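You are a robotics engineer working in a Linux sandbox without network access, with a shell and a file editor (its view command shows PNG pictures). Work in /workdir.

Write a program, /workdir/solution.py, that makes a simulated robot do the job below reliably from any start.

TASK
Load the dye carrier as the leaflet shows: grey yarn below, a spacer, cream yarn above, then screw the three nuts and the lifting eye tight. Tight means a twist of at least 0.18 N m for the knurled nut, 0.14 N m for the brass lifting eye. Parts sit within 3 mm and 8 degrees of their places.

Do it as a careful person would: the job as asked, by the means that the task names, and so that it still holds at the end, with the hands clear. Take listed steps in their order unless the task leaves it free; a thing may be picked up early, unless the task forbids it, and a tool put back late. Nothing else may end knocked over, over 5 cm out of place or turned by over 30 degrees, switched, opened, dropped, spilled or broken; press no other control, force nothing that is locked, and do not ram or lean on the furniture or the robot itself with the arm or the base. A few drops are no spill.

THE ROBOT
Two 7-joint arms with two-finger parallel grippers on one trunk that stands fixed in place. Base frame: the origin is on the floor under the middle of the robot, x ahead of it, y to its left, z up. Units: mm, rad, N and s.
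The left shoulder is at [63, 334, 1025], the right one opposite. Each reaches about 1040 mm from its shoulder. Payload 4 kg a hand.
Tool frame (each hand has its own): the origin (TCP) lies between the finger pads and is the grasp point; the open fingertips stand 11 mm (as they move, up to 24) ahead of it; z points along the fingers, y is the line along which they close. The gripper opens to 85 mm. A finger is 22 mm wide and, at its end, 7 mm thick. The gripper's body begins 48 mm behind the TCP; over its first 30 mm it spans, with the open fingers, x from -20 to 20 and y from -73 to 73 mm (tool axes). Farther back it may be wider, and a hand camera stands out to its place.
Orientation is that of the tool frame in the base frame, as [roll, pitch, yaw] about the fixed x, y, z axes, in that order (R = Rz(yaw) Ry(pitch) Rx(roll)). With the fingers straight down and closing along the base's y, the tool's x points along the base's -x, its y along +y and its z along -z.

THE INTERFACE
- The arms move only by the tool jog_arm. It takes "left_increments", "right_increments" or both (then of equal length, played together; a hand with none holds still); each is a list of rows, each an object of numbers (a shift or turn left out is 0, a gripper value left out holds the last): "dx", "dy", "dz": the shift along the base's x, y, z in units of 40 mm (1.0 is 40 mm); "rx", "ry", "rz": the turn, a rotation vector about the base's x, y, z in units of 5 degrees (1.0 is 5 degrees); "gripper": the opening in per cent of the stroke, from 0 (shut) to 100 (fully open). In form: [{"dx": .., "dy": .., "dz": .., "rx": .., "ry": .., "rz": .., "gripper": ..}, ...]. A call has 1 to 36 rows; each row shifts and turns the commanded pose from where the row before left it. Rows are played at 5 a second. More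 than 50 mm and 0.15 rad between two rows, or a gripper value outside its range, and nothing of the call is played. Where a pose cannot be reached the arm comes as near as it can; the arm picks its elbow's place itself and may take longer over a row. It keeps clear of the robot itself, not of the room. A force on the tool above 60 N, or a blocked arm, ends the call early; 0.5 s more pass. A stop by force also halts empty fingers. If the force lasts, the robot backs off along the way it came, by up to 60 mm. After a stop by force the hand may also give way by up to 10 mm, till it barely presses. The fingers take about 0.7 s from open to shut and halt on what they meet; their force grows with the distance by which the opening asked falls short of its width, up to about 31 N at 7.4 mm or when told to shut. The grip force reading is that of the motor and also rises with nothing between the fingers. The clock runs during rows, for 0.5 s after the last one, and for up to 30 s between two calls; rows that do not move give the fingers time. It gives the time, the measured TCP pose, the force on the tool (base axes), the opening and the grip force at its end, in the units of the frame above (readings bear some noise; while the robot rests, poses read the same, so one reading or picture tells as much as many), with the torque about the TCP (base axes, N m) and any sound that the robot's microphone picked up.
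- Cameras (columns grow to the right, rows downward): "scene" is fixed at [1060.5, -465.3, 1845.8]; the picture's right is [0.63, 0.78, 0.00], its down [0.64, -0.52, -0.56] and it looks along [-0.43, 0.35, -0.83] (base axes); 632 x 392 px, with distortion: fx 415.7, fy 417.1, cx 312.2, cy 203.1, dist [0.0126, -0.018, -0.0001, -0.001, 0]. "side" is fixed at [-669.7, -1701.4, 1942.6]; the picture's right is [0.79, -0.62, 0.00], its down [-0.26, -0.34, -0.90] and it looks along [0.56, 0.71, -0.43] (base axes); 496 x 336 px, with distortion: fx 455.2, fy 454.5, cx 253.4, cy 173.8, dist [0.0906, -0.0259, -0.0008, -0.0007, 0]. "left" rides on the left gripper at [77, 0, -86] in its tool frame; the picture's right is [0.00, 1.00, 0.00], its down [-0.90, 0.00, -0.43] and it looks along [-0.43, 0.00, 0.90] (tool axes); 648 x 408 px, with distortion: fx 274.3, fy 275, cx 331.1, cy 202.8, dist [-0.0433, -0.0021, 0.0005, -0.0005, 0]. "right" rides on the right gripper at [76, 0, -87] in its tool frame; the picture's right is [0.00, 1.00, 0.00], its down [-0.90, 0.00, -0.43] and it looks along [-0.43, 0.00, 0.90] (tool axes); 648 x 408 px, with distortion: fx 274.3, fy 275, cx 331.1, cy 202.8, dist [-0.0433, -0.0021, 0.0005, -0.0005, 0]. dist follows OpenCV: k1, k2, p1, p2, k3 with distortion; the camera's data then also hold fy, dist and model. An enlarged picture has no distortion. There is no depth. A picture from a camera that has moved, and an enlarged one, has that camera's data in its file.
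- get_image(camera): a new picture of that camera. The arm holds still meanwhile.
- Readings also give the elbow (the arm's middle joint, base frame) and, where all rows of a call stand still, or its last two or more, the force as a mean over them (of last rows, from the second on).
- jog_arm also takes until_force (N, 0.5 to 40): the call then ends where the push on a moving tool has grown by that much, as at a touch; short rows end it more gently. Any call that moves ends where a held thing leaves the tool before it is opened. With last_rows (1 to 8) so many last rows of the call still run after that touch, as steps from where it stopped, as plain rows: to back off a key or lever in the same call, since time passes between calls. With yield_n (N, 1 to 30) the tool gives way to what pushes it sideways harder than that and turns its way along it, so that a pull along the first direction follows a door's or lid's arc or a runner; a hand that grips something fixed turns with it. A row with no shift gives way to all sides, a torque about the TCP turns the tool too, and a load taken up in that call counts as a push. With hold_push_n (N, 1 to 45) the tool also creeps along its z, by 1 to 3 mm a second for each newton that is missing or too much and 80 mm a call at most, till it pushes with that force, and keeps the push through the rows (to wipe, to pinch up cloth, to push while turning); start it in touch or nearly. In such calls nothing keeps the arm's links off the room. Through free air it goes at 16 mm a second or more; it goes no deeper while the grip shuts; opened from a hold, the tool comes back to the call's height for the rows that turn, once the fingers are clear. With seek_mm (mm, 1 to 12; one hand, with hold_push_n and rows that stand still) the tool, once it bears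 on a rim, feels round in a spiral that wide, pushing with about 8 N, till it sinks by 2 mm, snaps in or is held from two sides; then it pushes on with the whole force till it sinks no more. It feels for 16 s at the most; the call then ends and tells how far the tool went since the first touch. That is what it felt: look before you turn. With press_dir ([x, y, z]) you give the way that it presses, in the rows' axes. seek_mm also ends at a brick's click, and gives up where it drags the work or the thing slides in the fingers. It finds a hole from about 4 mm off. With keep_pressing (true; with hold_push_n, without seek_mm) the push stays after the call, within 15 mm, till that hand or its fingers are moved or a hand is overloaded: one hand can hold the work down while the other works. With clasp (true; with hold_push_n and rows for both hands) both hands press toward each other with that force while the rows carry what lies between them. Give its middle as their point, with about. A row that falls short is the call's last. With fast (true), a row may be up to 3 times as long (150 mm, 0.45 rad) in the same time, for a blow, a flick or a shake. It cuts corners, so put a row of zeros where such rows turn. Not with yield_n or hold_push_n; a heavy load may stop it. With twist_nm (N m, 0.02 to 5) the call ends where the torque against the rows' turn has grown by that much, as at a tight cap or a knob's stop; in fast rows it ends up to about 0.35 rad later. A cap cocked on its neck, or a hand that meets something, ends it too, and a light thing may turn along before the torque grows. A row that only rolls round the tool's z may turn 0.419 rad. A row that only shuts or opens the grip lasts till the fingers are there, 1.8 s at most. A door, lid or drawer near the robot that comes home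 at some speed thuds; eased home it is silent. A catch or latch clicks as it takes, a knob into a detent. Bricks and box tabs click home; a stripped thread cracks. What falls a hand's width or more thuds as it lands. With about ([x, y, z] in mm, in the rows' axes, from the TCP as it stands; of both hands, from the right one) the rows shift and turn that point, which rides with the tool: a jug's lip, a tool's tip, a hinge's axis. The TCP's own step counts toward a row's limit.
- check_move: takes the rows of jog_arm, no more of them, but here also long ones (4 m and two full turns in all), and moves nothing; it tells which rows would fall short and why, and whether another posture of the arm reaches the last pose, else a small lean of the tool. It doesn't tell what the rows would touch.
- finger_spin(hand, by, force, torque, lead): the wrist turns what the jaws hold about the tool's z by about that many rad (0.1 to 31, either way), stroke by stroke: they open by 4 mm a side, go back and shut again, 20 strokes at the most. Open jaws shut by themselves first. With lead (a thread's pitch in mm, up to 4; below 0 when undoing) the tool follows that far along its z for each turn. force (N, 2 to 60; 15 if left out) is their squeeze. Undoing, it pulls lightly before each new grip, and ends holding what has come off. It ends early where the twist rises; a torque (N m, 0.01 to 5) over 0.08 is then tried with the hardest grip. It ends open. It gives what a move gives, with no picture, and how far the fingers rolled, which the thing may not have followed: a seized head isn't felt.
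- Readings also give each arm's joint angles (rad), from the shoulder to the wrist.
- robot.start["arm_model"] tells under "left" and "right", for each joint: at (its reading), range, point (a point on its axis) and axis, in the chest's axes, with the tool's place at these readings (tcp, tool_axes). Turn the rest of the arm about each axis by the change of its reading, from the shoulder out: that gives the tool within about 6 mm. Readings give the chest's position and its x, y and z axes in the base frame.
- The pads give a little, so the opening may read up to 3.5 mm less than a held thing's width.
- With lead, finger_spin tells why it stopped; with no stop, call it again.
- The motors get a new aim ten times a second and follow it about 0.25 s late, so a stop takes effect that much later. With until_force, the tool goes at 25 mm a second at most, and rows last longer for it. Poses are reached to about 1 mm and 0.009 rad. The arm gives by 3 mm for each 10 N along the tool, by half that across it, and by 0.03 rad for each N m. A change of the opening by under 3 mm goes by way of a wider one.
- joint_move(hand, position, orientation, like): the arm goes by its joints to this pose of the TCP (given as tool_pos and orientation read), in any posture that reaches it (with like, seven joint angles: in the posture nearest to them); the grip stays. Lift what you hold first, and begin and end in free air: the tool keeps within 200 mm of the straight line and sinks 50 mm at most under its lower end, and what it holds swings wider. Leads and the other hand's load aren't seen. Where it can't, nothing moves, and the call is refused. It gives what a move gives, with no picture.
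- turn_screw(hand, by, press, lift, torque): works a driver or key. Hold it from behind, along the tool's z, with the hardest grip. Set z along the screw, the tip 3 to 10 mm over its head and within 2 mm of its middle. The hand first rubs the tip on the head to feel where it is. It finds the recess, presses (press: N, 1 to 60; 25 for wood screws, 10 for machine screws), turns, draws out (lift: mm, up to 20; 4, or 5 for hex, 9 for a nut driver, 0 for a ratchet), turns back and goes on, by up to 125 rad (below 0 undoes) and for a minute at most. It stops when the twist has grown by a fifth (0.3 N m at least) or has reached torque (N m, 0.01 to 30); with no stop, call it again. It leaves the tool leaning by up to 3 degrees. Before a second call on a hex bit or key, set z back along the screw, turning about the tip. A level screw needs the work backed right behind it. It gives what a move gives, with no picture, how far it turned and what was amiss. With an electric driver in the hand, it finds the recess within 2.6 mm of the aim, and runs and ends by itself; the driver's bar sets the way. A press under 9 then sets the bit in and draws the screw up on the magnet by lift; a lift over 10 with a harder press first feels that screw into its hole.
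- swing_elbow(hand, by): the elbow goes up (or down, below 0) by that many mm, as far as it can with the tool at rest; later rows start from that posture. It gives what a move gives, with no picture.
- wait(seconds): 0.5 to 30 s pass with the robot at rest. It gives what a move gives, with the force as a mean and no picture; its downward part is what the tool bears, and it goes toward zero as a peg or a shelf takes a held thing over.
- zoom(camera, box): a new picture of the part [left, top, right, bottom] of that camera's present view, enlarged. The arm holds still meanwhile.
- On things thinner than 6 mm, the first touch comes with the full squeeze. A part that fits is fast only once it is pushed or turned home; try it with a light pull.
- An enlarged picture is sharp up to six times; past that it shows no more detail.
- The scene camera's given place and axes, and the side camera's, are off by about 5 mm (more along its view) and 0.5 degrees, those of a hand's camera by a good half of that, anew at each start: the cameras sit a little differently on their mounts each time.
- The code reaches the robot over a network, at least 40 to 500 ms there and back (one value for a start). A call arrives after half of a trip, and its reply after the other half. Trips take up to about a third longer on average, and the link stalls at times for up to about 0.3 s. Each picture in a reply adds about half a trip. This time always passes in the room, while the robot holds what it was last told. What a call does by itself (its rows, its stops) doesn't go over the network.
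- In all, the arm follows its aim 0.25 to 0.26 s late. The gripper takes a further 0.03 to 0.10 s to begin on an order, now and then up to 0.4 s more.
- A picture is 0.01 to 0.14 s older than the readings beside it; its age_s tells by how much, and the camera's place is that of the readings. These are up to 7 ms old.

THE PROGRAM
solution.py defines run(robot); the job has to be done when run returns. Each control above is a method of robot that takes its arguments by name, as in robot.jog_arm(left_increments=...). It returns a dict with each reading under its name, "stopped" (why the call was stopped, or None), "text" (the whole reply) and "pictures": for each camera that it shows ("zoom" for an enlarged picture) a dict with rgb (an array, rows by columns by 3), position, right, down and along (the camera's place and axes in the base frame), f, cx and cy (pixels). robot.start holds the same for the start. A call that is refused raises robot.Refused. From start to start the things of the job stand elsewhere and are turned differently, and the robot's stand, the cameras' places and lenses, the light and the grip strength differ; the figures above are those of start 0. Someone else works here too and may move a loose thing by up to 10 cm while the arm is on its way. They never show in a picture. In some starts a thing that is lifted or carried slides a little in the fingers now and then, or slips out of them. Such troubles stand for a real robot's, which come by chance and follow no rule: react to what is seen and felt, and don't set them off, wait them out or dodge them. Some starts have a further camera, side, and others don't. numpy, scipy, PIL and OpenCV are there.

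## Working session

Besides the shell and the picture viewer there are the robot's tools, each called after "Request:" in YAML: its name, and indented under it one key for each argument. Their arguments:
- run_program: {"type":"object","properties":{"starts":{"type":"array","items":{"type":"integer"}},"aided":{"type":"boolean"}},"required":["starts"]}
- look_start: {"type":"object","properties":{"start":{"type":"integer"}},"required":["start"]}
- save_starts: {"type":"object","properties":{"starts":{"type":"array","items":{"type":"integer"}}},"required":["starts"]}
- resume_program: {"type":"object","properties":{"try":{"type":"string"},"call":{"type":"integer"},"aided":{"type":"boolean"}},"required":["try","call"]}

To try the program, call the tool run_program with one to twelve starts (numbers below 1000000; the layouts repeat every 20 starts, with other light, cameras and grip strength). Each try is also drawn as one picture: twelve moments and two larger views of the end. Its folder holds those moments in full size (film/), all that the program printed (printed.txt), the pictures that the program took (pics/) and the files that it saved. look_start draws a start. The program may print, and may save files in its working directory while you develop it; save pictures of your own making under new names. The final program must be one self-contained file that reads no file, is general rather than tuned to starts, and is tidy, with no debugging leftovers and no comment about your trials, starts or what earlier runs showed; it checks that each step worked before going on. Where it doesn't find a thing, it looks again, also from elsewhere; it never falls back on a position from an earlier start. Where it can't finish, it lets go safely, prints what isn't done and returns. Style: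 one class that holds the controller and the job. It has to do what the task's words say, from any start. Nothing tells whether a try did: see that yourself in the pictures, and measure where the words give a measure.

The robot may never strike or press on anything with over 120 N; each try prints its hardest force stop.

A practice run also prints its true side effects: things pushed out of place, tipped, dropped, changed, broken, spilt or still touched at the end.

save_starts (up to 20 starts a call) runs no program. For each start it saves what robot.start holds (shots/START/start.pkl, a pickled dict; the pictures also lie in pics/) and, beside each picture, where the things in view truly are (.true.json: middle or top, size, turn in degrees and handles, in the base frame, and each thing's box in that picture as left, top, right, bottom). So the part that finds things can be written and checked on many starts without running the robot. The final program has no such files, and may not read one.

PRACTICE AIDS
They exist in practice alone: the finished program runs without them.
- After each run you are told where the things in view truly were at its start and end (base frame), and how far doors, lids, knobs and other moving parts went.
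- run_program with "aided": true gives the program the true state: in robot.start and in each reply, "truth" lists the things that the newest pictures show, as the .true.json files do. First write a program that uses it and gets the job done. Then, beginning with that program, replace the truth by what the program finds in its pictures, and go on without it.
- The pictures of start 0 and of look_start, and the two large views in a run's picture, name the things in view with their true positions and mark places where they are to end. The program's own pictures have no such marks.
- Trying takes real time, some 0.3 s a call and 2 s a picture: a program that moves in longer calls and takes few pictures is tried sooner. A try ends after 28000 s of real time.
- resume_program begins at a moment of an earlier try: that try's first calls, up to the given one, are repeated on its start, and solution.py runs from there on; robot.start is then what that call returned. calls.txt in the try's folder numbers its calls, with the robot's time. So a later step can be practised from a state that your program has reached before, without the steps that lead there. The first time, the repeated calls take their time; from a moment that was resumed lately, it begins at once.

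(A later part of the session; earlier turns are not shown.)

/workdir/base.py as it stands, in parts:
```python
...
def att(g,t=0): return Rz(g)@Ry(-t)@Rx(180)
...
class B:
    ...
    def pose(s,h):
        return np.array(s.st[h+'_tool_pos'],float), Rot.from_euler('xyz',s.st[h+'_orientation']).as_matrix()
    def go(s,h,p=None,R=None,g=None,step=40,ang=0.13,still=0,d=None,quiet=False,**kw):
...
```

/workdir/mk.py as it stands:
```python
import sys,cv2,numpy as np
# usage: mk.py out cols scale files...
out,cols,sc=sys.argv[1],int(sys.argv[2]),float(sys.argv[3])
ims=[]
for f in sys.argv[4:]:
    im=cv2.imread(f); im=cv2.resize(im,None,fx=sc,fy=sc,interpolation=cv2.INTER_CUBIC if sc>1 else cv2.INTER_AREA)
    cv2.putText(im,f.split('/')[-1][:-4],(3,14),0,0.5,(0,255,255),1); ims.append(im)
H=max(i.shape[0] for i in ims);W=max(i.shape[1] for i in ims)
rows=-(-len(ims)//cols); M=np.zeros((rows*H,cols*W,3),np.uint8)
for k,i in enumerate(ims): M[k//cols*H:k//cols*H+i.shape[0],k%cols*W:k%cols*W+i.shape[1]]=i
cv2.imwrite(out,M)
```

```bash
cd /workdir && cut -c1-230 runs/010_start0/log.txt | sed 's/q \[[^]]*\]//' | head -90; python3 mk.py /tmp/a.png 3 0.8 runs/010_start0/pics/*zoom.png
```

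```text
3.0 l [329.3, 419.3, 1201.0] [-3.137, -0.002, 3.14] F [0.5, -0.9, -0.3] T [0.05, 0.03, 0.02] w 85.2 0.1  
14.4 r [420.2, -250.3, 1150.3] [3.138, -0.262, -0.801] F [-0.1, 0.2, -0.3] T [-0.03, 0.0, 0.0] w 85.2 0.1  
17.0 r [495.6, -135.5, 963.4] [-3.141, -0.26, -0.801] F [-1.2, -0.5, 0.2] T [-0.01, -0.03, 0.02] w 45.1 0.1  
21.0 r [496.6, -134.4, 882.1] [3.14, -0.26, -0.801] F [-0.5, -0.5, 0.1] T [-0.03, 0.01, -0.01] w 45.1 0.1  
22.9 r [496.6, -134.4, 882.3] [-3.141, -0.26, -0.801] F [-0.5, -0.4, 2.5] T [0.0, 0.0, -0.01] w 26.1 31.2  
24.8 r [495.3, -132.7, 1082.7] [3.14, -0.26, -0.801] F [1.5, 0.4, -1.6] T [-0.02, 0.0, -0.05] w 26.1 30.7  
27.4 r [654.2, -171.8, 1069.6] [-3.135, -0.267, 0.255] F [-0.3, 0.9, -1.4] T [0.03, -0.01, -0.02] w 26.1 30.7  
     [('brass ', [658.0, -171.0, 1062.0], 15.0, 1), ('dye ca', [660.0, -170.0, 939.0], -90.0, 0)]
30.2 r [655.1, -171.3, 1055.9] [3.141, -0.269, 0.26] F [4.0, 0.9, 0.7] T [0.04, -0.03, 0.05] w 26.1 30.4  stopped in row 9 (right hand): the force on the tool changed by as much as was asked; 
     [('brass ', [660.0, -170.0, 1049.0], 15.0, 0), ('dye ca', [660.0, -170.0, 939.0], -90.0, 0)]
tip z 1033.727149538905
31.5 r [653.7, -171.5, 1056.1] [-3.133, -0.264, 0.258] F [-0.1, -0.7, 0.5] T [-0.02, -0.02, -0.02] w 45.8 0.0  
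     [('brass ', [660.0, -170.0, 1049.0], 15.0, 0), ('dye ca', [660.0, -170.0, 939.0], -90.0, 0)]
33.5 r [656.1, -175.3, 1056.6] [3.141, -0.253, 1.053] F [-0.5, 0.0, -0.2] T [0.02, -0.02, 0.03] w 46.6 0.1  
      axis [ 659.  -170.3 1034.3] g 60.3
35.1 r [656.4, -175.4, 1056.1] [3.136, -0.256, 1.049] F [2.1, -1.1, 0.9] T [-0.1, -0.28, -0.07] w 26.5 14.7  
38.9 r [654.0, -166.7, 1055.9] [-3.136, -0.251, -0.523] F [1.6, 0.7, 0.7] T [0.0, 0.01, 0.0] w 25.5 11.2  
      axis [ 659.  -169.4 1033.6] g -29.9
     [('brass ', [660.0, -170.0, 1048.0], -62.0, 0), ('dye ca', [660.0, -170.0, 939.0], -90.0, 0)]
40.8 r [654.2, -167.0, 1056.4] [-3.136, -0.251, -0.523] F [0.0, -0.7, 0.3] T [-0.01, 0.0, -0.01] w 46.0 0.0  
44.0 r [655.6, -175.3, 1056.4] [-3.138, -0.255, 1.047] F [0.2, -1.1, -0.7] T [-0.01, -0.02, -0.01] w 46.0 0.1  
      axis [ 658.4 -170.2 1034.1] g 60.0
45.6 r [656.3, -176.5, 1056.5] [-3.14, -0.255, 1.045] F [2.5, -1.4, 0.6] T [0.03, -0.01, 0.0] w 31.9 1.6  
49.0 r [652.5, -166.4, 1056.3] [-3.136, -0.255, -0.523] F [-3.4, -1.7, 0.2] T [-0.03, 0.04, -0.02] w 30.8 2.1  
      axis [ 657.6 -169.2 1034. ] g -29.9
50.0 r [653.9, -166.4, 1056.1] [-3.136, -0.255, -0.525] F [0.5, -0.4, -0.2] T [0.01, 0.03, -0.02] w 45.7 0.1  
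53.1 r [655.9, -174.8, 1056.8] [-3.139, -0.255, 1.049] F [-0.7, 1.0, 2.0] T [-0.06, -0.03, 0.01] w 45.7 0.0  
      axis [ 658.7 -169.7 1034.5] g 60.1
54.5 r [656.8, -175.7, 1057.5] [-3.138, -0.257, 1.047] F [2.7, -0.8, 1.9] T [0.03, -0.01, 0.0] w 25.7 11.9  
57.6 r [654.3, -166.8, 1056.9] [-3.138, -0.258, -0.525] F [5.4, -0.6, -0.3] T [-0.1, -0.2, 0.01] w 25.7 11.6  
      axis [ 659.4 -169.7 1034.7] g -30.0
59.2 r [654.3, -166.7, 1056.8] [-3.138, -0.258, -0.525] F [1.0, 0.0, -1.1] T [0.02, 0.0, -0.01] w 45.8 0.0  
62.4 r [656.0, -175.2, 1056.5] [-3.138, -0.255, 1.047] F [0.0, 0.3, 0.1] T [0.0, 0.03, 0.06] w 46.5 0.1  
      axis [ 658.8 -170.1 1034.2] g 60.0
63.9 r [656.8, -176.5, 1056.8] [-3.138, -0.255, 1.045] F [1.9, -1.5, -0.7] T [-0.01, -0.01, -0.02] w 31.4 2.3  
66.9 r [653.0, -166.8, 1056.3] [-3.135, -0.253, -0.527] F [-2.2, -2.2, 0.1] T [-0.01, -0.04, -0.05] w 31.1 1.4  
      axis [ 658.1 -169.6 1034. ] g -30.1
     [('brass ', [660.0, -170.0, 1047.0], 29.0, 0), ('dye ca', [660.0, -170.0, 939.0], -90.0, 0)]
68.1 r [653.9, -166.7, 1056.8] [-3.135, -0.253, -0.526] F [-0.5, 1.1, 0.0] T [-0.01, 0.02, 0.0] w 45.5 0.1  
71.1 r [655.7, -174.8, 1057.0] [-3.14, -0.251, 1.049] F [0.0, -0.3, 0.2] T [-0.02, -0.02, 0.0] w 45.5 0.0  
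      axis [ 658.5 -169.8 1034.7] g 60.1
73.0 r [656.7, -175.3, 1055.9] [3.14, -0.255, 1.047] F [4.5, 0.9, 0.4] T [-0.08, -0.06, -0.07] w 26.0 8.5  
76.1 r [654.3, -166.9, 1055.4] [-3.136, -0.257, -0.522] F [3.9, 0.1, -0.6] T [0.0, -0.05, 0.03] w 25.6 8.6  
      axis [ 659.4 -169.7 1033.2] g -29.8
77.6 r [654.3, -166.8, 1055.4] [-3.136, -0.257, -0.523] F [0.0, 1.1, -0.1] T [0.04, 0.0, -0.02] w 46.0 0.2  
81.5 r [656.2, -175.3, 1056.1] [-3.136, -0.257, 1.049] F [0.0, -0.3, -0.3] T [-0.02, -0.01, 0.02] w 46.0 0.1  
      axis [ 659.  -170.2 1033.9] g 60.2
82.9 r [656.5, -176.5, 1056.3] [-3.138, -0.257, 1.047] F [1.3, -1.4, 0.0] T [0.02, 0.0, -0.01] w 31.0 2.1  
85.9 r [653.2, -166.5, 1055.2] [-3.135, -0.251, -0.527] F [-1.9, -1.3, -0.3] T [0.01, 0.01, 0.0] w 31.0 1.0  
      axis [ 658.2 -169.2 1032.9] g -30.1
87.7 r [654.2, -167.5, 1056.2] [-3.135, -0.253, -0.525] F [-0.9, -0.3, -0.3] T [-0.02, -0.01, 0.0] w 46.4 0.0  
90.7 r [655.8, -174.9, 1057.1] [-3.137, -0.257, 1.047] F [0.1, -0.2, 0.3] T [-0.05, 0.04, 0.0] w 46.4 0.1  
      axis [ 658.6 -169.8 1034.9] g 60.1
92.1 r [656.6, -175.4, 1056.9] [3.141, -0.257, 1.046] F [3.1, -1.1, 0.3] T [-0.01, 0.02, -0.01] w 25.6 9.2  
95.1 r [653.9, -166.7, 1056.7] [-3.138, -0.255, -0.524] F [1.5, 1.0, 0.3] T [0.07, -0.02, -0.03] w 25.6 8.9  
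      axis [ 659.  -169.5 1034.4] g -30.0
     [('brass ', [660.0, -170.0, 1047.0], 121.0, 0), ('dye ca', [660.0, -170.0, 939.0], -90.0, 0)]
96.3 r [653.7, -167.1, 1056.2] [-3.138, -0.253, -0.522] F [-0.6, 0.5, -0.2] T [-0.01, 0.03, 0.02] w 46.4 0.0  
99.3 r [656.4, -175.4, 1056.0] [-3.14, -0.253, 1.049] F [0.3, 0.0, -0.3] T [0.0, -0.05, 0.0] w 46.4 0.1  
      axis [ 659.2 -170.4 1033.7] g 60.1
100.7 r [656.6, -175.7, 1057.1] [-3.141, -0.253, 1.047] F [1.4, -0.5, 1.7] T [-0.01, -0.01, 0.01] w 32.5 6.5  
102.2 r [653.7, -174.8, 1055.6] [3.14, -0.253, 0.68] F [1.0, -1.0, 0.0] T [0.03, 0.0, 0.05] w 30.6 0.2  stopped in row 5 (right hand): the held thing left the tool; the commanded pose is now 
      axis [ 658.2 -171.2 1033.3] g 38.9
     [('brass ', [660.0, -170.0, 1046.0], 89.0, 0), ('dye ca', [660.0, -170.0, 939.0], -90.0, 0)]
```

View /tmp/a.png

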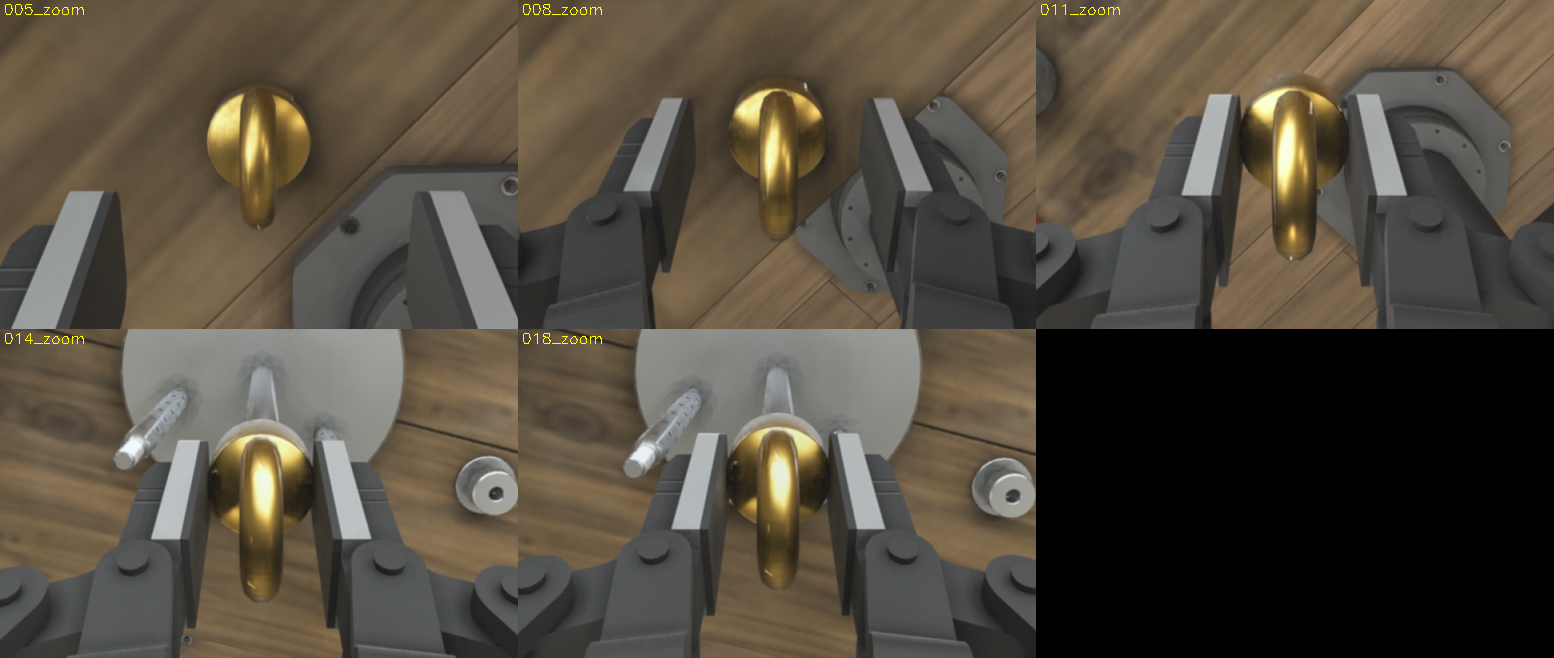

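```bash
cd /workdir && tail -3 runs/010_start0/calls.txt | cut -c1-300; cat base.py > solution.py && cat >> solution.py <<'E'
import sys
def run(robot):
    sys.stdout=open('log.txt','w')
    b=B(robot); A=np.array; h='right'
    def tr():
        r=robot.get_image(camera='scene'); print('    ',[(t['name'][:6],t['centre'],t['yaw'],t['tilt']) for t in r['truth'] if 'eye' in t['name'] or 'carrier' in t['name']])
    th=15
    def tcp(P,g): return A(P,float)-att(g,th)[:,2]*23
    def turn(g1,z1,pre=[],post=[],st=8,**k):
        p,R=b.pose(h); g0=np.degrees(np.arctan2(R[0,1],-R[1,1])); P0=p+R[:,2]*23; P1=A([659.3,-170,z1])
        n=int(np.ceil(abs(g1-g0)/st)); rows=[]
        for i in range(1,n+1):
            g=g0+(g1-g0)*i/n; q=tcp(P0+(P1-P0)*i/n,g); Q=att(g,th)
            rows.append(dict(zip(['dx','dy','dz','rx','ry','rz'],map(float,np.r_[(q-p)/40,np.degrees(Rot.from_matrix(Q@R.T).as_rotvec())/5])))); p,R=q,Q
        b.st=robot.jog_arm(right_increments=pre+rows+post,**k); b.cmd[h]=b.pose(h)
        st=b.st; p,R=b.pose(h); print(st['time_s'],'axis',(p+R[:,2]*23).round(1),'g',round(np.degrees(np.arctan2(R[0,1],-R[1,1])),1),'F',st['right_ft_force'],'T',st['right_torque'],st['right_gripper_width'],st['right_grip_force'],st['stopped'])
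        return np.degrees(np.arctan2(R[0,1],-R[1,1]))
    z=1031
    for k in range(24):
        turn(60,z,pre=[{'gripper':46/.85}],post=[{'dx':0.},{'gripper':0}],st=24,fast=True)
        g=turn(-30,z-.31,twist_nm=0.12); z-=.31
        if k%4==0: tr()
        if b.st['stopped']: break
    tr()
    print([robot.wait(seconds=.5)['right_torque'][2] for i in range(6)])
    for k in range(8):
        g=turn(g-4,z); print([robot.wait(seconds=.5)['right_torque'][2] for i in range(4)], b.st['text'].split('\n')[-2:]); tr()
    b.go(h,g=46)
    b.go(h,d=A([0,0,60]));tr(); sys.stdout.flush()
E
```

```text
50 100.7 s jog_arm
51 102.2 s jog_arm
52 102.4 s get_image
```

Request:
resume_program:
  try: "010_start0"
  call: 51
  aided: true

```text
start 0: the program ran to its end; ended at 266 s after 94 calls; force stops 0; side effects: none; picture: runs/011_start0/film.png
truly, at the start (base frame, mm): grey yarn package middle [788.0, 158.0, 874.0], turned 81.0 degrees; cream yarn package middle [693.0, -18.0, 874.0], turned -165.0 degrees; orange spacer middle [769.0, -10.0, 856.0], turned -63.0 degrees; grey yarn package middle [599.0, 13.0, 874.0], turned -96.0 degrees; cream yarn package middle [725.0, -452.0, 874.0], turned 163.0 degrees; orange spacer middle [601.0, 117.0, 856.0], turned -59.0 degrees; grey yarn package middle [705.0, 100.0, 874.0], turned -82.0 degrees; cream yarn package middle [633.0, -545.0, 874.0], turned -52.0 degrees; orange spacer middle [531.0, 98.0, 856.0], turned -135.0 degrees; knurled nut middle [625.0, -326.0, 859.0], turned -55.0 degrees; knurled nut middle [632.0, -413.0, 859.0], turned -120.0 degrees; knurled nut middle [533.0, -422.0, 859.0], turned -38.0 degrees; brass lifting eye middle [500.0, -138.0, 875.0], turned -46.0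 degrees; dye carrier middle [660.0, -170.0, 939.0], turned -90.0 degrees
truly, at the end (base frame, mm): grey yarn package middle [788.0, 158.0, 874.0], turned 81.0 degrees; cream yarn package middle [693.0, -18.0, 874.0], turned -165.0 degrees; orange spacer middle [769.0, -10.0, 856.0], turned -63.0 degrees; grey yarn package middle [599.0, 13.0, 874.0], turned -96.0 degrees; cream yarn package middle [725.0, -452.0, 874.0], turned 163.0 degrees; orange spacer middle [601.0, 117.0, 856.0], turned -59.0 degrees; grey yarn package middle [705.0, 100.0, 874.0], turned -82.0 degrees; cream yarn package middle [633.0, -545.0, 874.0], turned -52.0 degrees; orange spacer middle [531.0, 98.0, 856.0], turned -135.0 degrees; knurled nut middle [625.0, -326.0, 859.0], turned -55.0 degrees; knurled nut middle [632.0, -413.0, 859.0], turned -120.0 degrees; knurled nut middle [533.0, -422.0, 859.0], turned -38.0 degrees; brass lifting eye middle [648.0, -175.0, 1041.0], turned -25.0 degrees; dye carrier middle [648.0, -175.0, 939.0], turned -130.0 degrees; navy yarn ball middle [856.0, -24.0, 873.0], turned -173.0 degrees; leaflet middle [619.0, 430.0, 983.0], turned -87.0 degrees
```

```bash
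cd /workdir && cut -c1-260 runs/011_start0/log.txt
```

```text
101.7 axis [ 659.1 -170.8 1031.7] g 59.9 F [2.3, -0.5, 2.9] T [-0.05, -0.05, 0.01] 26.0 31.1 None
104.7 axis [ 658.7 -169.4 1031.2] g -30.2 F [2.1, -0.3, 3.7] T [-0.04, 0.0, 0.03] 26.0 31.1 None
     [('brass ', [660.0, -170.0, 1046.0], -48.0, 0), ('dye ca', [660.0, -170.0, 939.0], -90.0, 0)]
109.3 axis [ 659.9 -169.9 1028.6] g 60.4 F [-0.8, -0.5, -2.2] T [-0.01, -0.02, 0.0] 34.2 31.0 None
112.3 axis [ 659.9 -170.  1028.5] g -30.3 F [-1.8, 1.2, -7.6] T [0.06, 0.03, 0.01] 34.2 30.8 None
116.4 axis [ 659.3 -170.9 1033.2] g 60.2 F [2.4, -0.6, 0.0] T [-0.02, -0.02, 0.01] 26.1 30.8 None
119.5 axis [ 659.1 -169.7 1033.2] g -30.3 F [2.5, -0.8, 2.8] T [-0.17, 0.01, 0.0] 25.4 30.5 None
123.4 axis [ 659.7 -170.  1027. ] g 60.1 F [2.8, -0.3, 0.9] T [-0.03, 0.0, -0.02] 33.7 30.4 None
126.4 axis [ 659.9 -170.2 1026.9] g -30.2 F [5.2, -1.3, -3.0] T [0.1, -0.03, 0.03] 33.7 30.4 None
130.4 axis [ 659.4 -170.3 1032.6] g 60.1 F [3.7, 0.4, 0.1] T [0.08, -0.04, 0.0] 25.9 30.8 None
133.4 axis [ 659.3 -169.9 1032.4] g -29.7 F [4.4, -1.1, 5.6] T [-0.15, -0.05, 0.04] 25.5 30.6 None
     [('brass ', [660.0, -170.0, 1045.0], -51.0, 0), ('dye ca', [660.0, -170.0, 939.0], -90.0, 0)]
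137.7 axis [ 659.4 -170.7 1026.6] g 59.7 F [3.9, -1.6, 1.1] T [0.06, 0.04, 0.01] 33.5 30.9 None
140.8 axis [ 659.1 -169.5 1026.1] g -29.8 F [7.1, -0.3, -3.0] T [0.07, -0.03, 0.06] 33.5 31.0 None
144.7 axis [ 659.9 -169.7 1032.6] g 59.8 F [5.4, 1.0, 1.3] T [0.05, -0.11, 0.0] 25.5 30.8 None
147.8 axis [ 659.9 -170.1 1032.5] g -30.0 F [6.1, 0.0, 7.1] T [-0.37, -0.12, -0.03] 25.5 30.9 None
151.7 axis [ 658.7 -172.8 1025.4] g 59.7 F [5.5, -3.4, 2.9] T [0.33, 0.35, -0.06] 28.4 30.4 None
154.7 axis [ 657.2 -167.7 1025.4] g -29.7 F [-2.3, -2.9, -4.3] T [0.54, -0.33, -0.02] 28.4 30.7 None
158.7 axis [ 660.  -168.6 1030.3] g 59.9 F [3.0, -0.9, -0.8] T [0.02, 0.03, 0.02] 26.1 31.1 None
161.7 axis [ 660.4 -170.5 1029.9] g -29.6 F [5.9, 0.3, -0.6] T [0.05, -0.05, 0.03] 25.7 30.7 None
     [('brass ', [659.0, -170.0, 1043.0], -61.0, 0), ('dye ca', [659.0, -170.0, 939.0], -90.0, 0)]
165.8 axis [ 659.2 -171.9 1027.7] g 59.6 F [2.8, -3.1, 1.4] T [0.33, 0.37, 0.0] 27.9 30.6 None
168.8 axis [ 658.4 -169.3 1027.1] g -29.8 F [0.7, -2.5, 0.0] T [0.24, -0.14, -0.01] 25.8 30.7 None
172.5 axis [ 660.3 -168.1 1027.7] g 60.0 F [3.2, 0.7, -0.2] T [-0.05, -0.26, -0.04] 25.8 30.9 None
176.0 axis [ 660.1 -170.  1027.2] g -29.9 F [4.9, 0.0, 0.4] T [0.01, -0.12, 0.03] 25.5 31.2 None
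179.9 axis [ 658.9 -171.9 1028.3] g 59.4 F [5.3, -2.8, 0.1] T [0.27, 0.26, -0.03] 28.0 30.3 None
182.9 axis [ 657.4 -169.5 1028.4] g -29.5 F [-2.7, -3.9, 1.0] T [0.46, -0.44, -0.03] 27.3 30.7 None
187.7 axis [ 660.2 -168.4 1025.6] g 60.1 F [-0.1, -0.9, 3.4] T [-0.02, -0.05, 0.01] 26.2 30.7 None
191.3 axis [ 659.9 -170.1 1025. ] g -30.1 F [5.1, 0.9, 0.2] T [0.02, 0.0, 0.05] 25.8 31.2 None
     [('brass ', [659.0, -170.0, 1042.0], -67.0, 0), ('dye ca', [659.0, -170.0, 939.0], -90.0, 0)]
195.4 axis [ 658.5 -171.2 1028.3] g 60.3 F [2.7, -2.6, 0.3] T [0.26, 0.22, 0.02] 25.9 30.8 None
198.5 axis [ 657.8 -168.7 1027.8] g -30.0 F [-5.1, -2.5, 0.7] T [0.32, -0.2, 0.0] 25.9 30.8 None
202.4 axis [ 659.7 -169.3 1026.2] g 59.9 F [-3.6, 1.0, 0.6] T [-0.04, -0.07, -0.01] 25.9 31.0 None
205.4 axis [ 659.5 -169.9 1025.9] g -30.0 F [-2.3, 1.9, 0.1] T [-0.12, 0.13, 0.03] 25.9 30.4 None
209.0 axis [ 659.4 -170.5 1026.2] g 59.8 F [-1.5, -0.7, -0.2] T [0.39, 0.39, 0.03] 27.2 30.9 None
212.1 axis [ 659.9 -170.1 1025.8] g -24.8 F [-2.6, -0.9, -0.3] T [0.3, -0.21, 0.03] 26.0 31.1 stopped in row 12 (right hand): the torque grew by the amount asked; the commanded pose is now the measured one
     [('brass ', [659.0, -170.0, 1041.0], 14.0, 0), ('dye ca', [659.0, -170.0, 939.0], -90.0, 0)]
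[-0.04, -0.06, 0.02, -0.09, 0.02, 0.07]
219.8 axis [ 660.4 -170.3 1025.7] g -27.6 F [0.6, -3.7, -0.5] T [0.56, -0.07, 0.56] 26.4 30.5 None
[0.51, 0.5, 0.47, 0.51] ['chest position: [0.1, -0.2, 1025.0]', 'chest axes: [[1.0, 0.0, 0.0], [0.0, 1.0, 0.0001], [0.0, -0.0001, 1.0]]']
     [('brass ', [659.0, -170.0, 1041.0], 14.0, 0), ('dye ca', [659.0, -170.0, 939.0], -91.0, 0)]
225.2 axis [ 657.5 -168.3 1026. ] g -32.1 F [-3.8, -0.9, -0.5] T [0.57, -0.47, 0.19] 26.9 31.0 None
[0.17, 0.16, 0.16, 0.1] ['chest position: [-0.0, -0.2, 1025.0]', 'chest axes: [[1.0, 0.0, 0.0001], [0.0, 1.0, 0.0001], [-0.0001, -0.0001, 1.0]]']
     [('brass ', [656.0, -167.0, 1041.0], 10.0, 0), ('dye ca', [656.0, -167.0, 939.0], -94.0, 0)]
230.7 axis [ 657.6 -164.2 1026.2] g -35.9 F [-4.4, 4.4, 0.0] T [0.65, -0.5, 0.28] 26.9 30.5 None
[0.27, 0.25, 0.29, 0.26] ['chest position: [-0.1, -0.1, 1025.0]', 'chest axes: [[1.0, 0.0, 0.0001], [0.0, 1.0, -0.0001], [-0.0001, 0.0001, 1.0]]']
     [('brass ', [657.0, -163.0, 1041.0], 7.0, 0), ('dye ca', [656.0, -163.0, 939.0], -98.0, 0)]
236.2 axis [ 661.4 -165.8 1027.1] g -39.5 F [1.2, 10.5, -0.1] T [0.6, -0.53, 0.23] 26.9 30.8 None
[0.29, 0.29, 0.27, 0.28] ['chest position: [0.2, 0.2, 1025.0]', 'chest axes: [[1.0, 0.0, -0.0001], [0.0, 1.0, -0.0004], [0.0001, 0.0004, 1.0]]']
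     [('brass ', [661.0, -165.0, 1042.0], 3.0, 1), ('dye ca', [660.0, -163.0, 940.0], -102.0, 1)]
241.7 axis [ 663.3 -178.9 1026.2] g -44.5 F [10.6, 2.6, -0.7] T [0.27, -0.31, 0.0] 26.0 31.0 None
[0.01, 0.03, 0.0, -0.03] ['chest position: [0.5, 0.0, 1025.0]', 'chest axes: [[1.0, 0.0, -0.0004], [0.0, 1.0, -0.0001], [0.0004, 0.0001, 1.0]]']
     [('brass ', [662.0, -178.0, 1041.0], -9.0, 0), ('dye ca', [662.0, -178.0, 939.0], -114.0, 0)]
247.1 axis [ 658.3 -180.3 1027.5] g -49.1 F [4.0, -9.9, 2.8] T [-0.26, -0.11, 0.01] 26.0 30.3 None
[0.0, 0.01, 0.01, -0.02] ['chest position: [0.1, -0.4, 1025.0]', 'chest axes: [[1.0, -0.0001, 0.0], [0.0001, 1.0, 0.0003], [0.0, -0.0003, 1.0]]']
     [('brass ', [657.0, -179.0, 1043.0], -15.0, 1), ('dye ca', [657.0, -181.0, 940.0], -120.0, 1)]
252.6 axis [ 656.1 -171.  1029.9] g -53.3 F [-3.2, -11.7, 8.1] T [-0.43, 0.2, 0.07] 26.0 30.5 None
[0.03, 0.05, 0.03, 0.03] ['chest position: [-0.2, -0.4, 1025.0]', 'chest axes: [[1.0, 0.0, 0.0003], [0.0, 1.0, 0.0003], [-0.0003, -0.0003, 1.0]]']
     [('brass ', [655.0, -169.0, 1046.0], -18.0, 4), ('dye ca', [655.0, -176.0, 944.0], -123.0, 4)]
258.2 axis [ 656.8 -169.5 1029.9] g -57.3 F [-7.4, -12.7, 14.3] T [-0.42, 0.29, 0.01] 26.0 30.8 None
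[-0.01, 0.0, 0.02, -0.01] ['chest position: [-0.4, -0.4, 1025.0]', 'chest axes: [[1.0, 0.0, 0.0005], [0.0, 1.0, 0.0003], [-0.0005, -0.0003, 1.0]]']
     [('brass ', [657.0, -168.0, 1046.0], -21.0, 4), ('dye ca', [654.0, -174.0, 944.0], -126.0, 4)]
265.0 r [653.7, -167.6, 1050.5] [3.138, -0.263, -1.009] F [0.8, -0.5, -2.0] T [0.01, -0.01, 0.01] w 46.0 0.2 q [0.1, 0.9, -1.1, 0.8, 1.1, 1.8, -1.7] 
266.0 r [655.5, -156.9, 1101.1] [-3.131, -0.248, -0.995] F [0.4, -0.2, -1.3] T [0.02, 0.03, -0.01] w 46.0 0.0 q [0.2, 0.9, -1.1, 0.5, 1.1, 1.9, -1.6] 
     [('brass ', [648.0, -175.0, 1041.0], -25.0, 0), ('dye ca', [648.0, -175.0, 939.0], -130.0, 0)]
```

```bash
cd /workdir && cat base.py > solution.py && cat >> solution.py <<'E'
import sys
def run(robot):
    sys.stdout=open('log.txt','w')
    b=B(robot); A=np.array; h='right'
    b.st=robot.joint_move(hand=h,position=[500,-330,1100],orientation=list(map(float,Rot.from_matrix(att(0,15)).as_euler('xyz'))),like=[0,0.15,0,1.3,0,1.5,0])
    def J(rows,**k):
        b.st=robot.jog_arm(right_increments=rows,**k); return A(b.st['right_tool_pos'])
    def series(name,f,n=8):
        p0=A(b.st['right_tool_pos']); out=[]
        for i in range(n): out.append((f()-p0).round(1).tolist())
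        print(name,out)
    series('single -0.3',lambda:J([{'dz':-0.3/40}]))
    series('12 rows -0.026',lambda:J([{'dz':-0.3/480}]*12),6)
    series('12 rows -0.1',lambda:J([{'dz':-0.1/40}]*12),4)
    def f(): J([{'dx':.5,'dz':-0.5/40}]); return J([{'dx':-.5}])
    series('there and back -0.5',f)
    def f(): J([{'dx':.5,'dz':-0.5/40}]); J([{'gripper':50}]); J([{'gripper':70}]); return J([{'dx':-.5}])
    series('with grip -0.5',f,6)
    def f(): J([{'rz':1.5,'dz':-0.5/40}]*2,twist_nm=.2); return J([{'rz':-1.5}]*2)
    series('twist -1',f,6)
    def f(): J([{'dx':.5}]); robot.get_image(camera='right'); return J([{'dx':-.5,'dz':-.5/40}])
    series('image -.5',f,5)
    def f(): J([{'dx':.2}],until_force=5); return J([{'dx':-.2,'dz':-.5/40}])
    series('until -.5',f,6)
    def f(): J([{'dx':1,'dy':.5}]*3); return J([{'dx':-1,'dy':-.5}]*3)
    series('repeat',f,5)
    series('still',lambda:J([{'dx':0.}]*3),3)
    series('x +0.4',lambda:J([{'dx':.01}]),10)
    series('x -0.4',lambda:J([{'dx':-.01}]),10)
    series('y +0.4',lambda:J([{'dy':.01}]),10)
    print(b.st['text'])
    sys.stdout.flush()
E
```

```text
(no output)
```

Request:
run_program:
  starts: [0]
  aided: true

```text
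start 0: the program ran to its end; ended at 159 s after 141 calls; force stops 0; side effects: none; picture: runs/012_start0/film.png
truly, at the start (base frame, mm): grey yarn package middle [788.0, 158.0, 874.0], turned 81.0 degrees; cream yarn package middle [693.0, -18.0, 874.0], turned -165.0 degrees; orange spacer middle [769.0, -10.0, 856.0], turned -63.0 degrees; grey yarn package middle [599.0, 13.0, 874.0], turned -96.0 degrees; cream yarn package middle [725.0, -452.0, 874.0], turned 163.0 degrees; orange spacer middle [601.0, 117.0, 856.0], turned -59.0 degrees; grey yarn package middle [705.0, 100.0, 874.0], turned -82.0 degrees; cream yarn package middle [633.0, -545.0, 874.0], turned -52.0 degrees; orange spacer middle [531.0, 98.0, 856.0], turned -135.0 degrees; knurled nut middle [625.0, -326.0, 859.0], turned -55.0 degrees; knurled nut middle [632.0, -413.0, 859.0], turned -120.0 degrees; knurled nut middle [533.0, -422.0, 859.0], turned -38.0 degrees; brass lifting eye middle [500.0, -138.0, 875.0], turned -46.0 degrees; dye carrier middle [660.0, -170.0, 939.0], turned -90.0 degrees
truly, at the end (base frame, mm): grey yarn package middle [788.0, 158.0, 874.0], turned 81.0 degrees; cream yarn package middle [693.0, -18.0, 874.0], turned -165.0 degrees; orange spacer middle [769.0, -10.0, 856.0], turned -63.0 degrees; grey yarn package middle [599.0, 13.0, 874.0], turned -96.0 degrees; cream yarn package middle [725.0, -452.0, 874.0], turned 163.0 degrees; orange spacer middle [601.0, 117.0, 856.0], turned -59.0 degrees; grey yarn package middle [705.0, 100.0, 874.0], turned -82.0 degrees; cream yarn package middle [633.0, -545.0, 874.0], turned -52.0 degrees; orange spacer middle [531.0, 98.0, 856.0], turned -135.0 degrees; knurled nut middle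 [625.0, -326.0, 859.0], turned -55.0 degrees; knurled nut middle [632.0, -413.0, 859.0], turned -120.0 degrees; knurled nut middle [533.0, -422.0, 859.0], turned -38.0 degrees; brass lifting eye middle [500.0, -138.0, 875.0], turned -46.0 degrees; dye carrier middle [660.0, -170.0, 939.0], turned -90.0 degrees; yarn scale tare button middle [808.0, -511.0, 869.0], slid to -0.0 (shut 0.0, open 2.0)
truly, parts that move: yarn scale tare button slides from 0 (shut) to 2 (open) mm: -0 at the start, -0 to -0 on the way, -0 at the end
```

```bash
cd /workdir && cat runs/012_start0/log.txt
```

```text
single -0.3 [[-0.1, 0.1, -0.1], [-0.1, 0.1, 0.0], [-0.1, 0.1, -1.1], [-0.1, 0.1, -1.1], [-0.1, 0.1, -1.0], [-0.1, 0.1, -1.1], [0.1, 0.3, -2.1], [0.0, 0.3, -2.1]]
12 rows -0.026 [[0.0, 0.0, 0.1], [0.0, 0.0, 0.0], [0.0, 0.0, 0.1], [0.0, 0.0, 0.1], [0.0, 0.0, 0.1], [0.0, 0.0, 0.1]]
12 rows -0.1 [[0.1, -0.2, -0.9], [0.0, -0.1, -3.2], [0.0, -0.1, -3.1], [-0.1, -0.2, -4.9]]
there and back -0.5 [[0.9, 0.6, -0.3], [-0.1, 0.6, 0.0], [0.2, 0.4, -1.5], [0.5, -0.1, -1.9], [0.0, -0.3, -2.3], [-0.1, -0.1, -3.0], [0.7, 0.3, -3.1], [0.6, -0.4, -4.1]]
with grip -0.5 [[0.1, 0.0, -0.6], [-0.5, 0.0, -1.7], [-1.2, 1.0, -1.9], [-0.6, 0.9, -1.9], [-0.3, 1.4, -2.9], [-0.2, 0.9, -3.0]]
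twist -1 [[-0.1, -0.3, -1.1], [-0.9, -0.2, -2.1], [-0.6, -0.6, -3.6], [-0.3, -0.3, -3.7], [-0.4, -0.2, -5.8], [0.4, -0.4, -6.2]]
image -.5 [[-0.7, -0.3, -1.4], [0.1, -0.1, -0.3], [-0.3, -0.1, -0.9], [-0.7, -0.3, -1.9], [-0.3, -0.4, -2.3]]
until -.5 [[-0.2, -0.1, -0.7], [0.3, 0.3, -1.2], [0.0, 0.7, -1.3], [-0.2, 0.6, -2.0], [0.2, 0.3, -2.6], [-0.4, 0.7, -3.0]]
repeat [[0.3, -1.0, 0.5], [0.6, -0.1, -0.6], [-0.6, -0.1, -0.5], [1.8, 0.7, -0.8], [-1.4, 1.4, -0.3]]
still [[-0.1, 0.0, -0.3], [-0.1, 0.1, -0.3], [-0.1, 0.0, -0.3]]
x +0.4 [[0.9, -0.6, 0.0], [1.7, -1.5, 0.9], [1.7, -1.4, 0.7], [3.2, -1.1, 0.7], [3.2, -1.1, 0.8], [3.9, -1.9, 0.7], [3.9, -1.8, 0.7], [5.3, -1.7, 0.8], [5.3, -1.7, 0.7], [5.3, -1.7, 0.7]]
x -0.4 [[0.0, 0.0, 0.0], [0.0, 0.0, 0.0], [-1.5, 0.1, -0.1], [-1.5, -0.1, 0.0], [-1.5, -0.1, 0.0], [-2.3, 0.3, 0.0], [-2.2, 0.2, 0.0], [-3.9, 0.1, 0.1], [-3.8, 0.1, 0.1], [-3.8, 0.1, 0.1]]
y +0.4 [[0.0, 0.0, 0.0], [0.3, 1.3, -0.3], [0.3, 1.2, -0.4], [-0.5, 1.7, -0.3], [-0.4, 1.7, -0.3], [0.5, 2.6, -0.2], [0.5, 2.6, -0.2], [0.5, 2.6, -0.2], [0.1, 3.9, -0.2], [0.1, 3.9, -0.2]]
time_s: 159.1
left_tool_pos: [363.9, 95.1, 1160.8]
left_orientation: [-3.142, 0.0, 3.142]
left_ft_force: [0.3, 0.6, 0.4]
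left_torque: [-0.05, 0.0, -0.03]
left_gripper_width: 85.2
left_grip_force: 0.0
left_joint angles: [0.648, 0.171, -0.009, 1.302, 0.002, 1.669, 2.485]
left_elbow: [118.3, 291.1, 1438.0]
right_tool_pos: [500.1, -326.1, 1074.3]
right_orientation: [3.142, -0.26, -0.002]
right_ft_force: [0.4, 0.5, -0.1]
right_torque: [0.01, -0.01, 0.02]
right_gripper_width: 59.3
right_grip_force: 0.1
right_joint angles: [-0.023, 0.129, -0.033, 1.663, 0.007, 1.089, -0.014]
right_elbow: [113.7, -337.0, 1443.6]
right joints allow a turn about the tool's z of: [3.142, -3.142]
chest position: [0.1, -0.1, 1025.0]
chest axes: [[1.0, 0.0, 0.0], [0.0, 1.0, 0.0], [0.0, 0.0, 1.0]]
```

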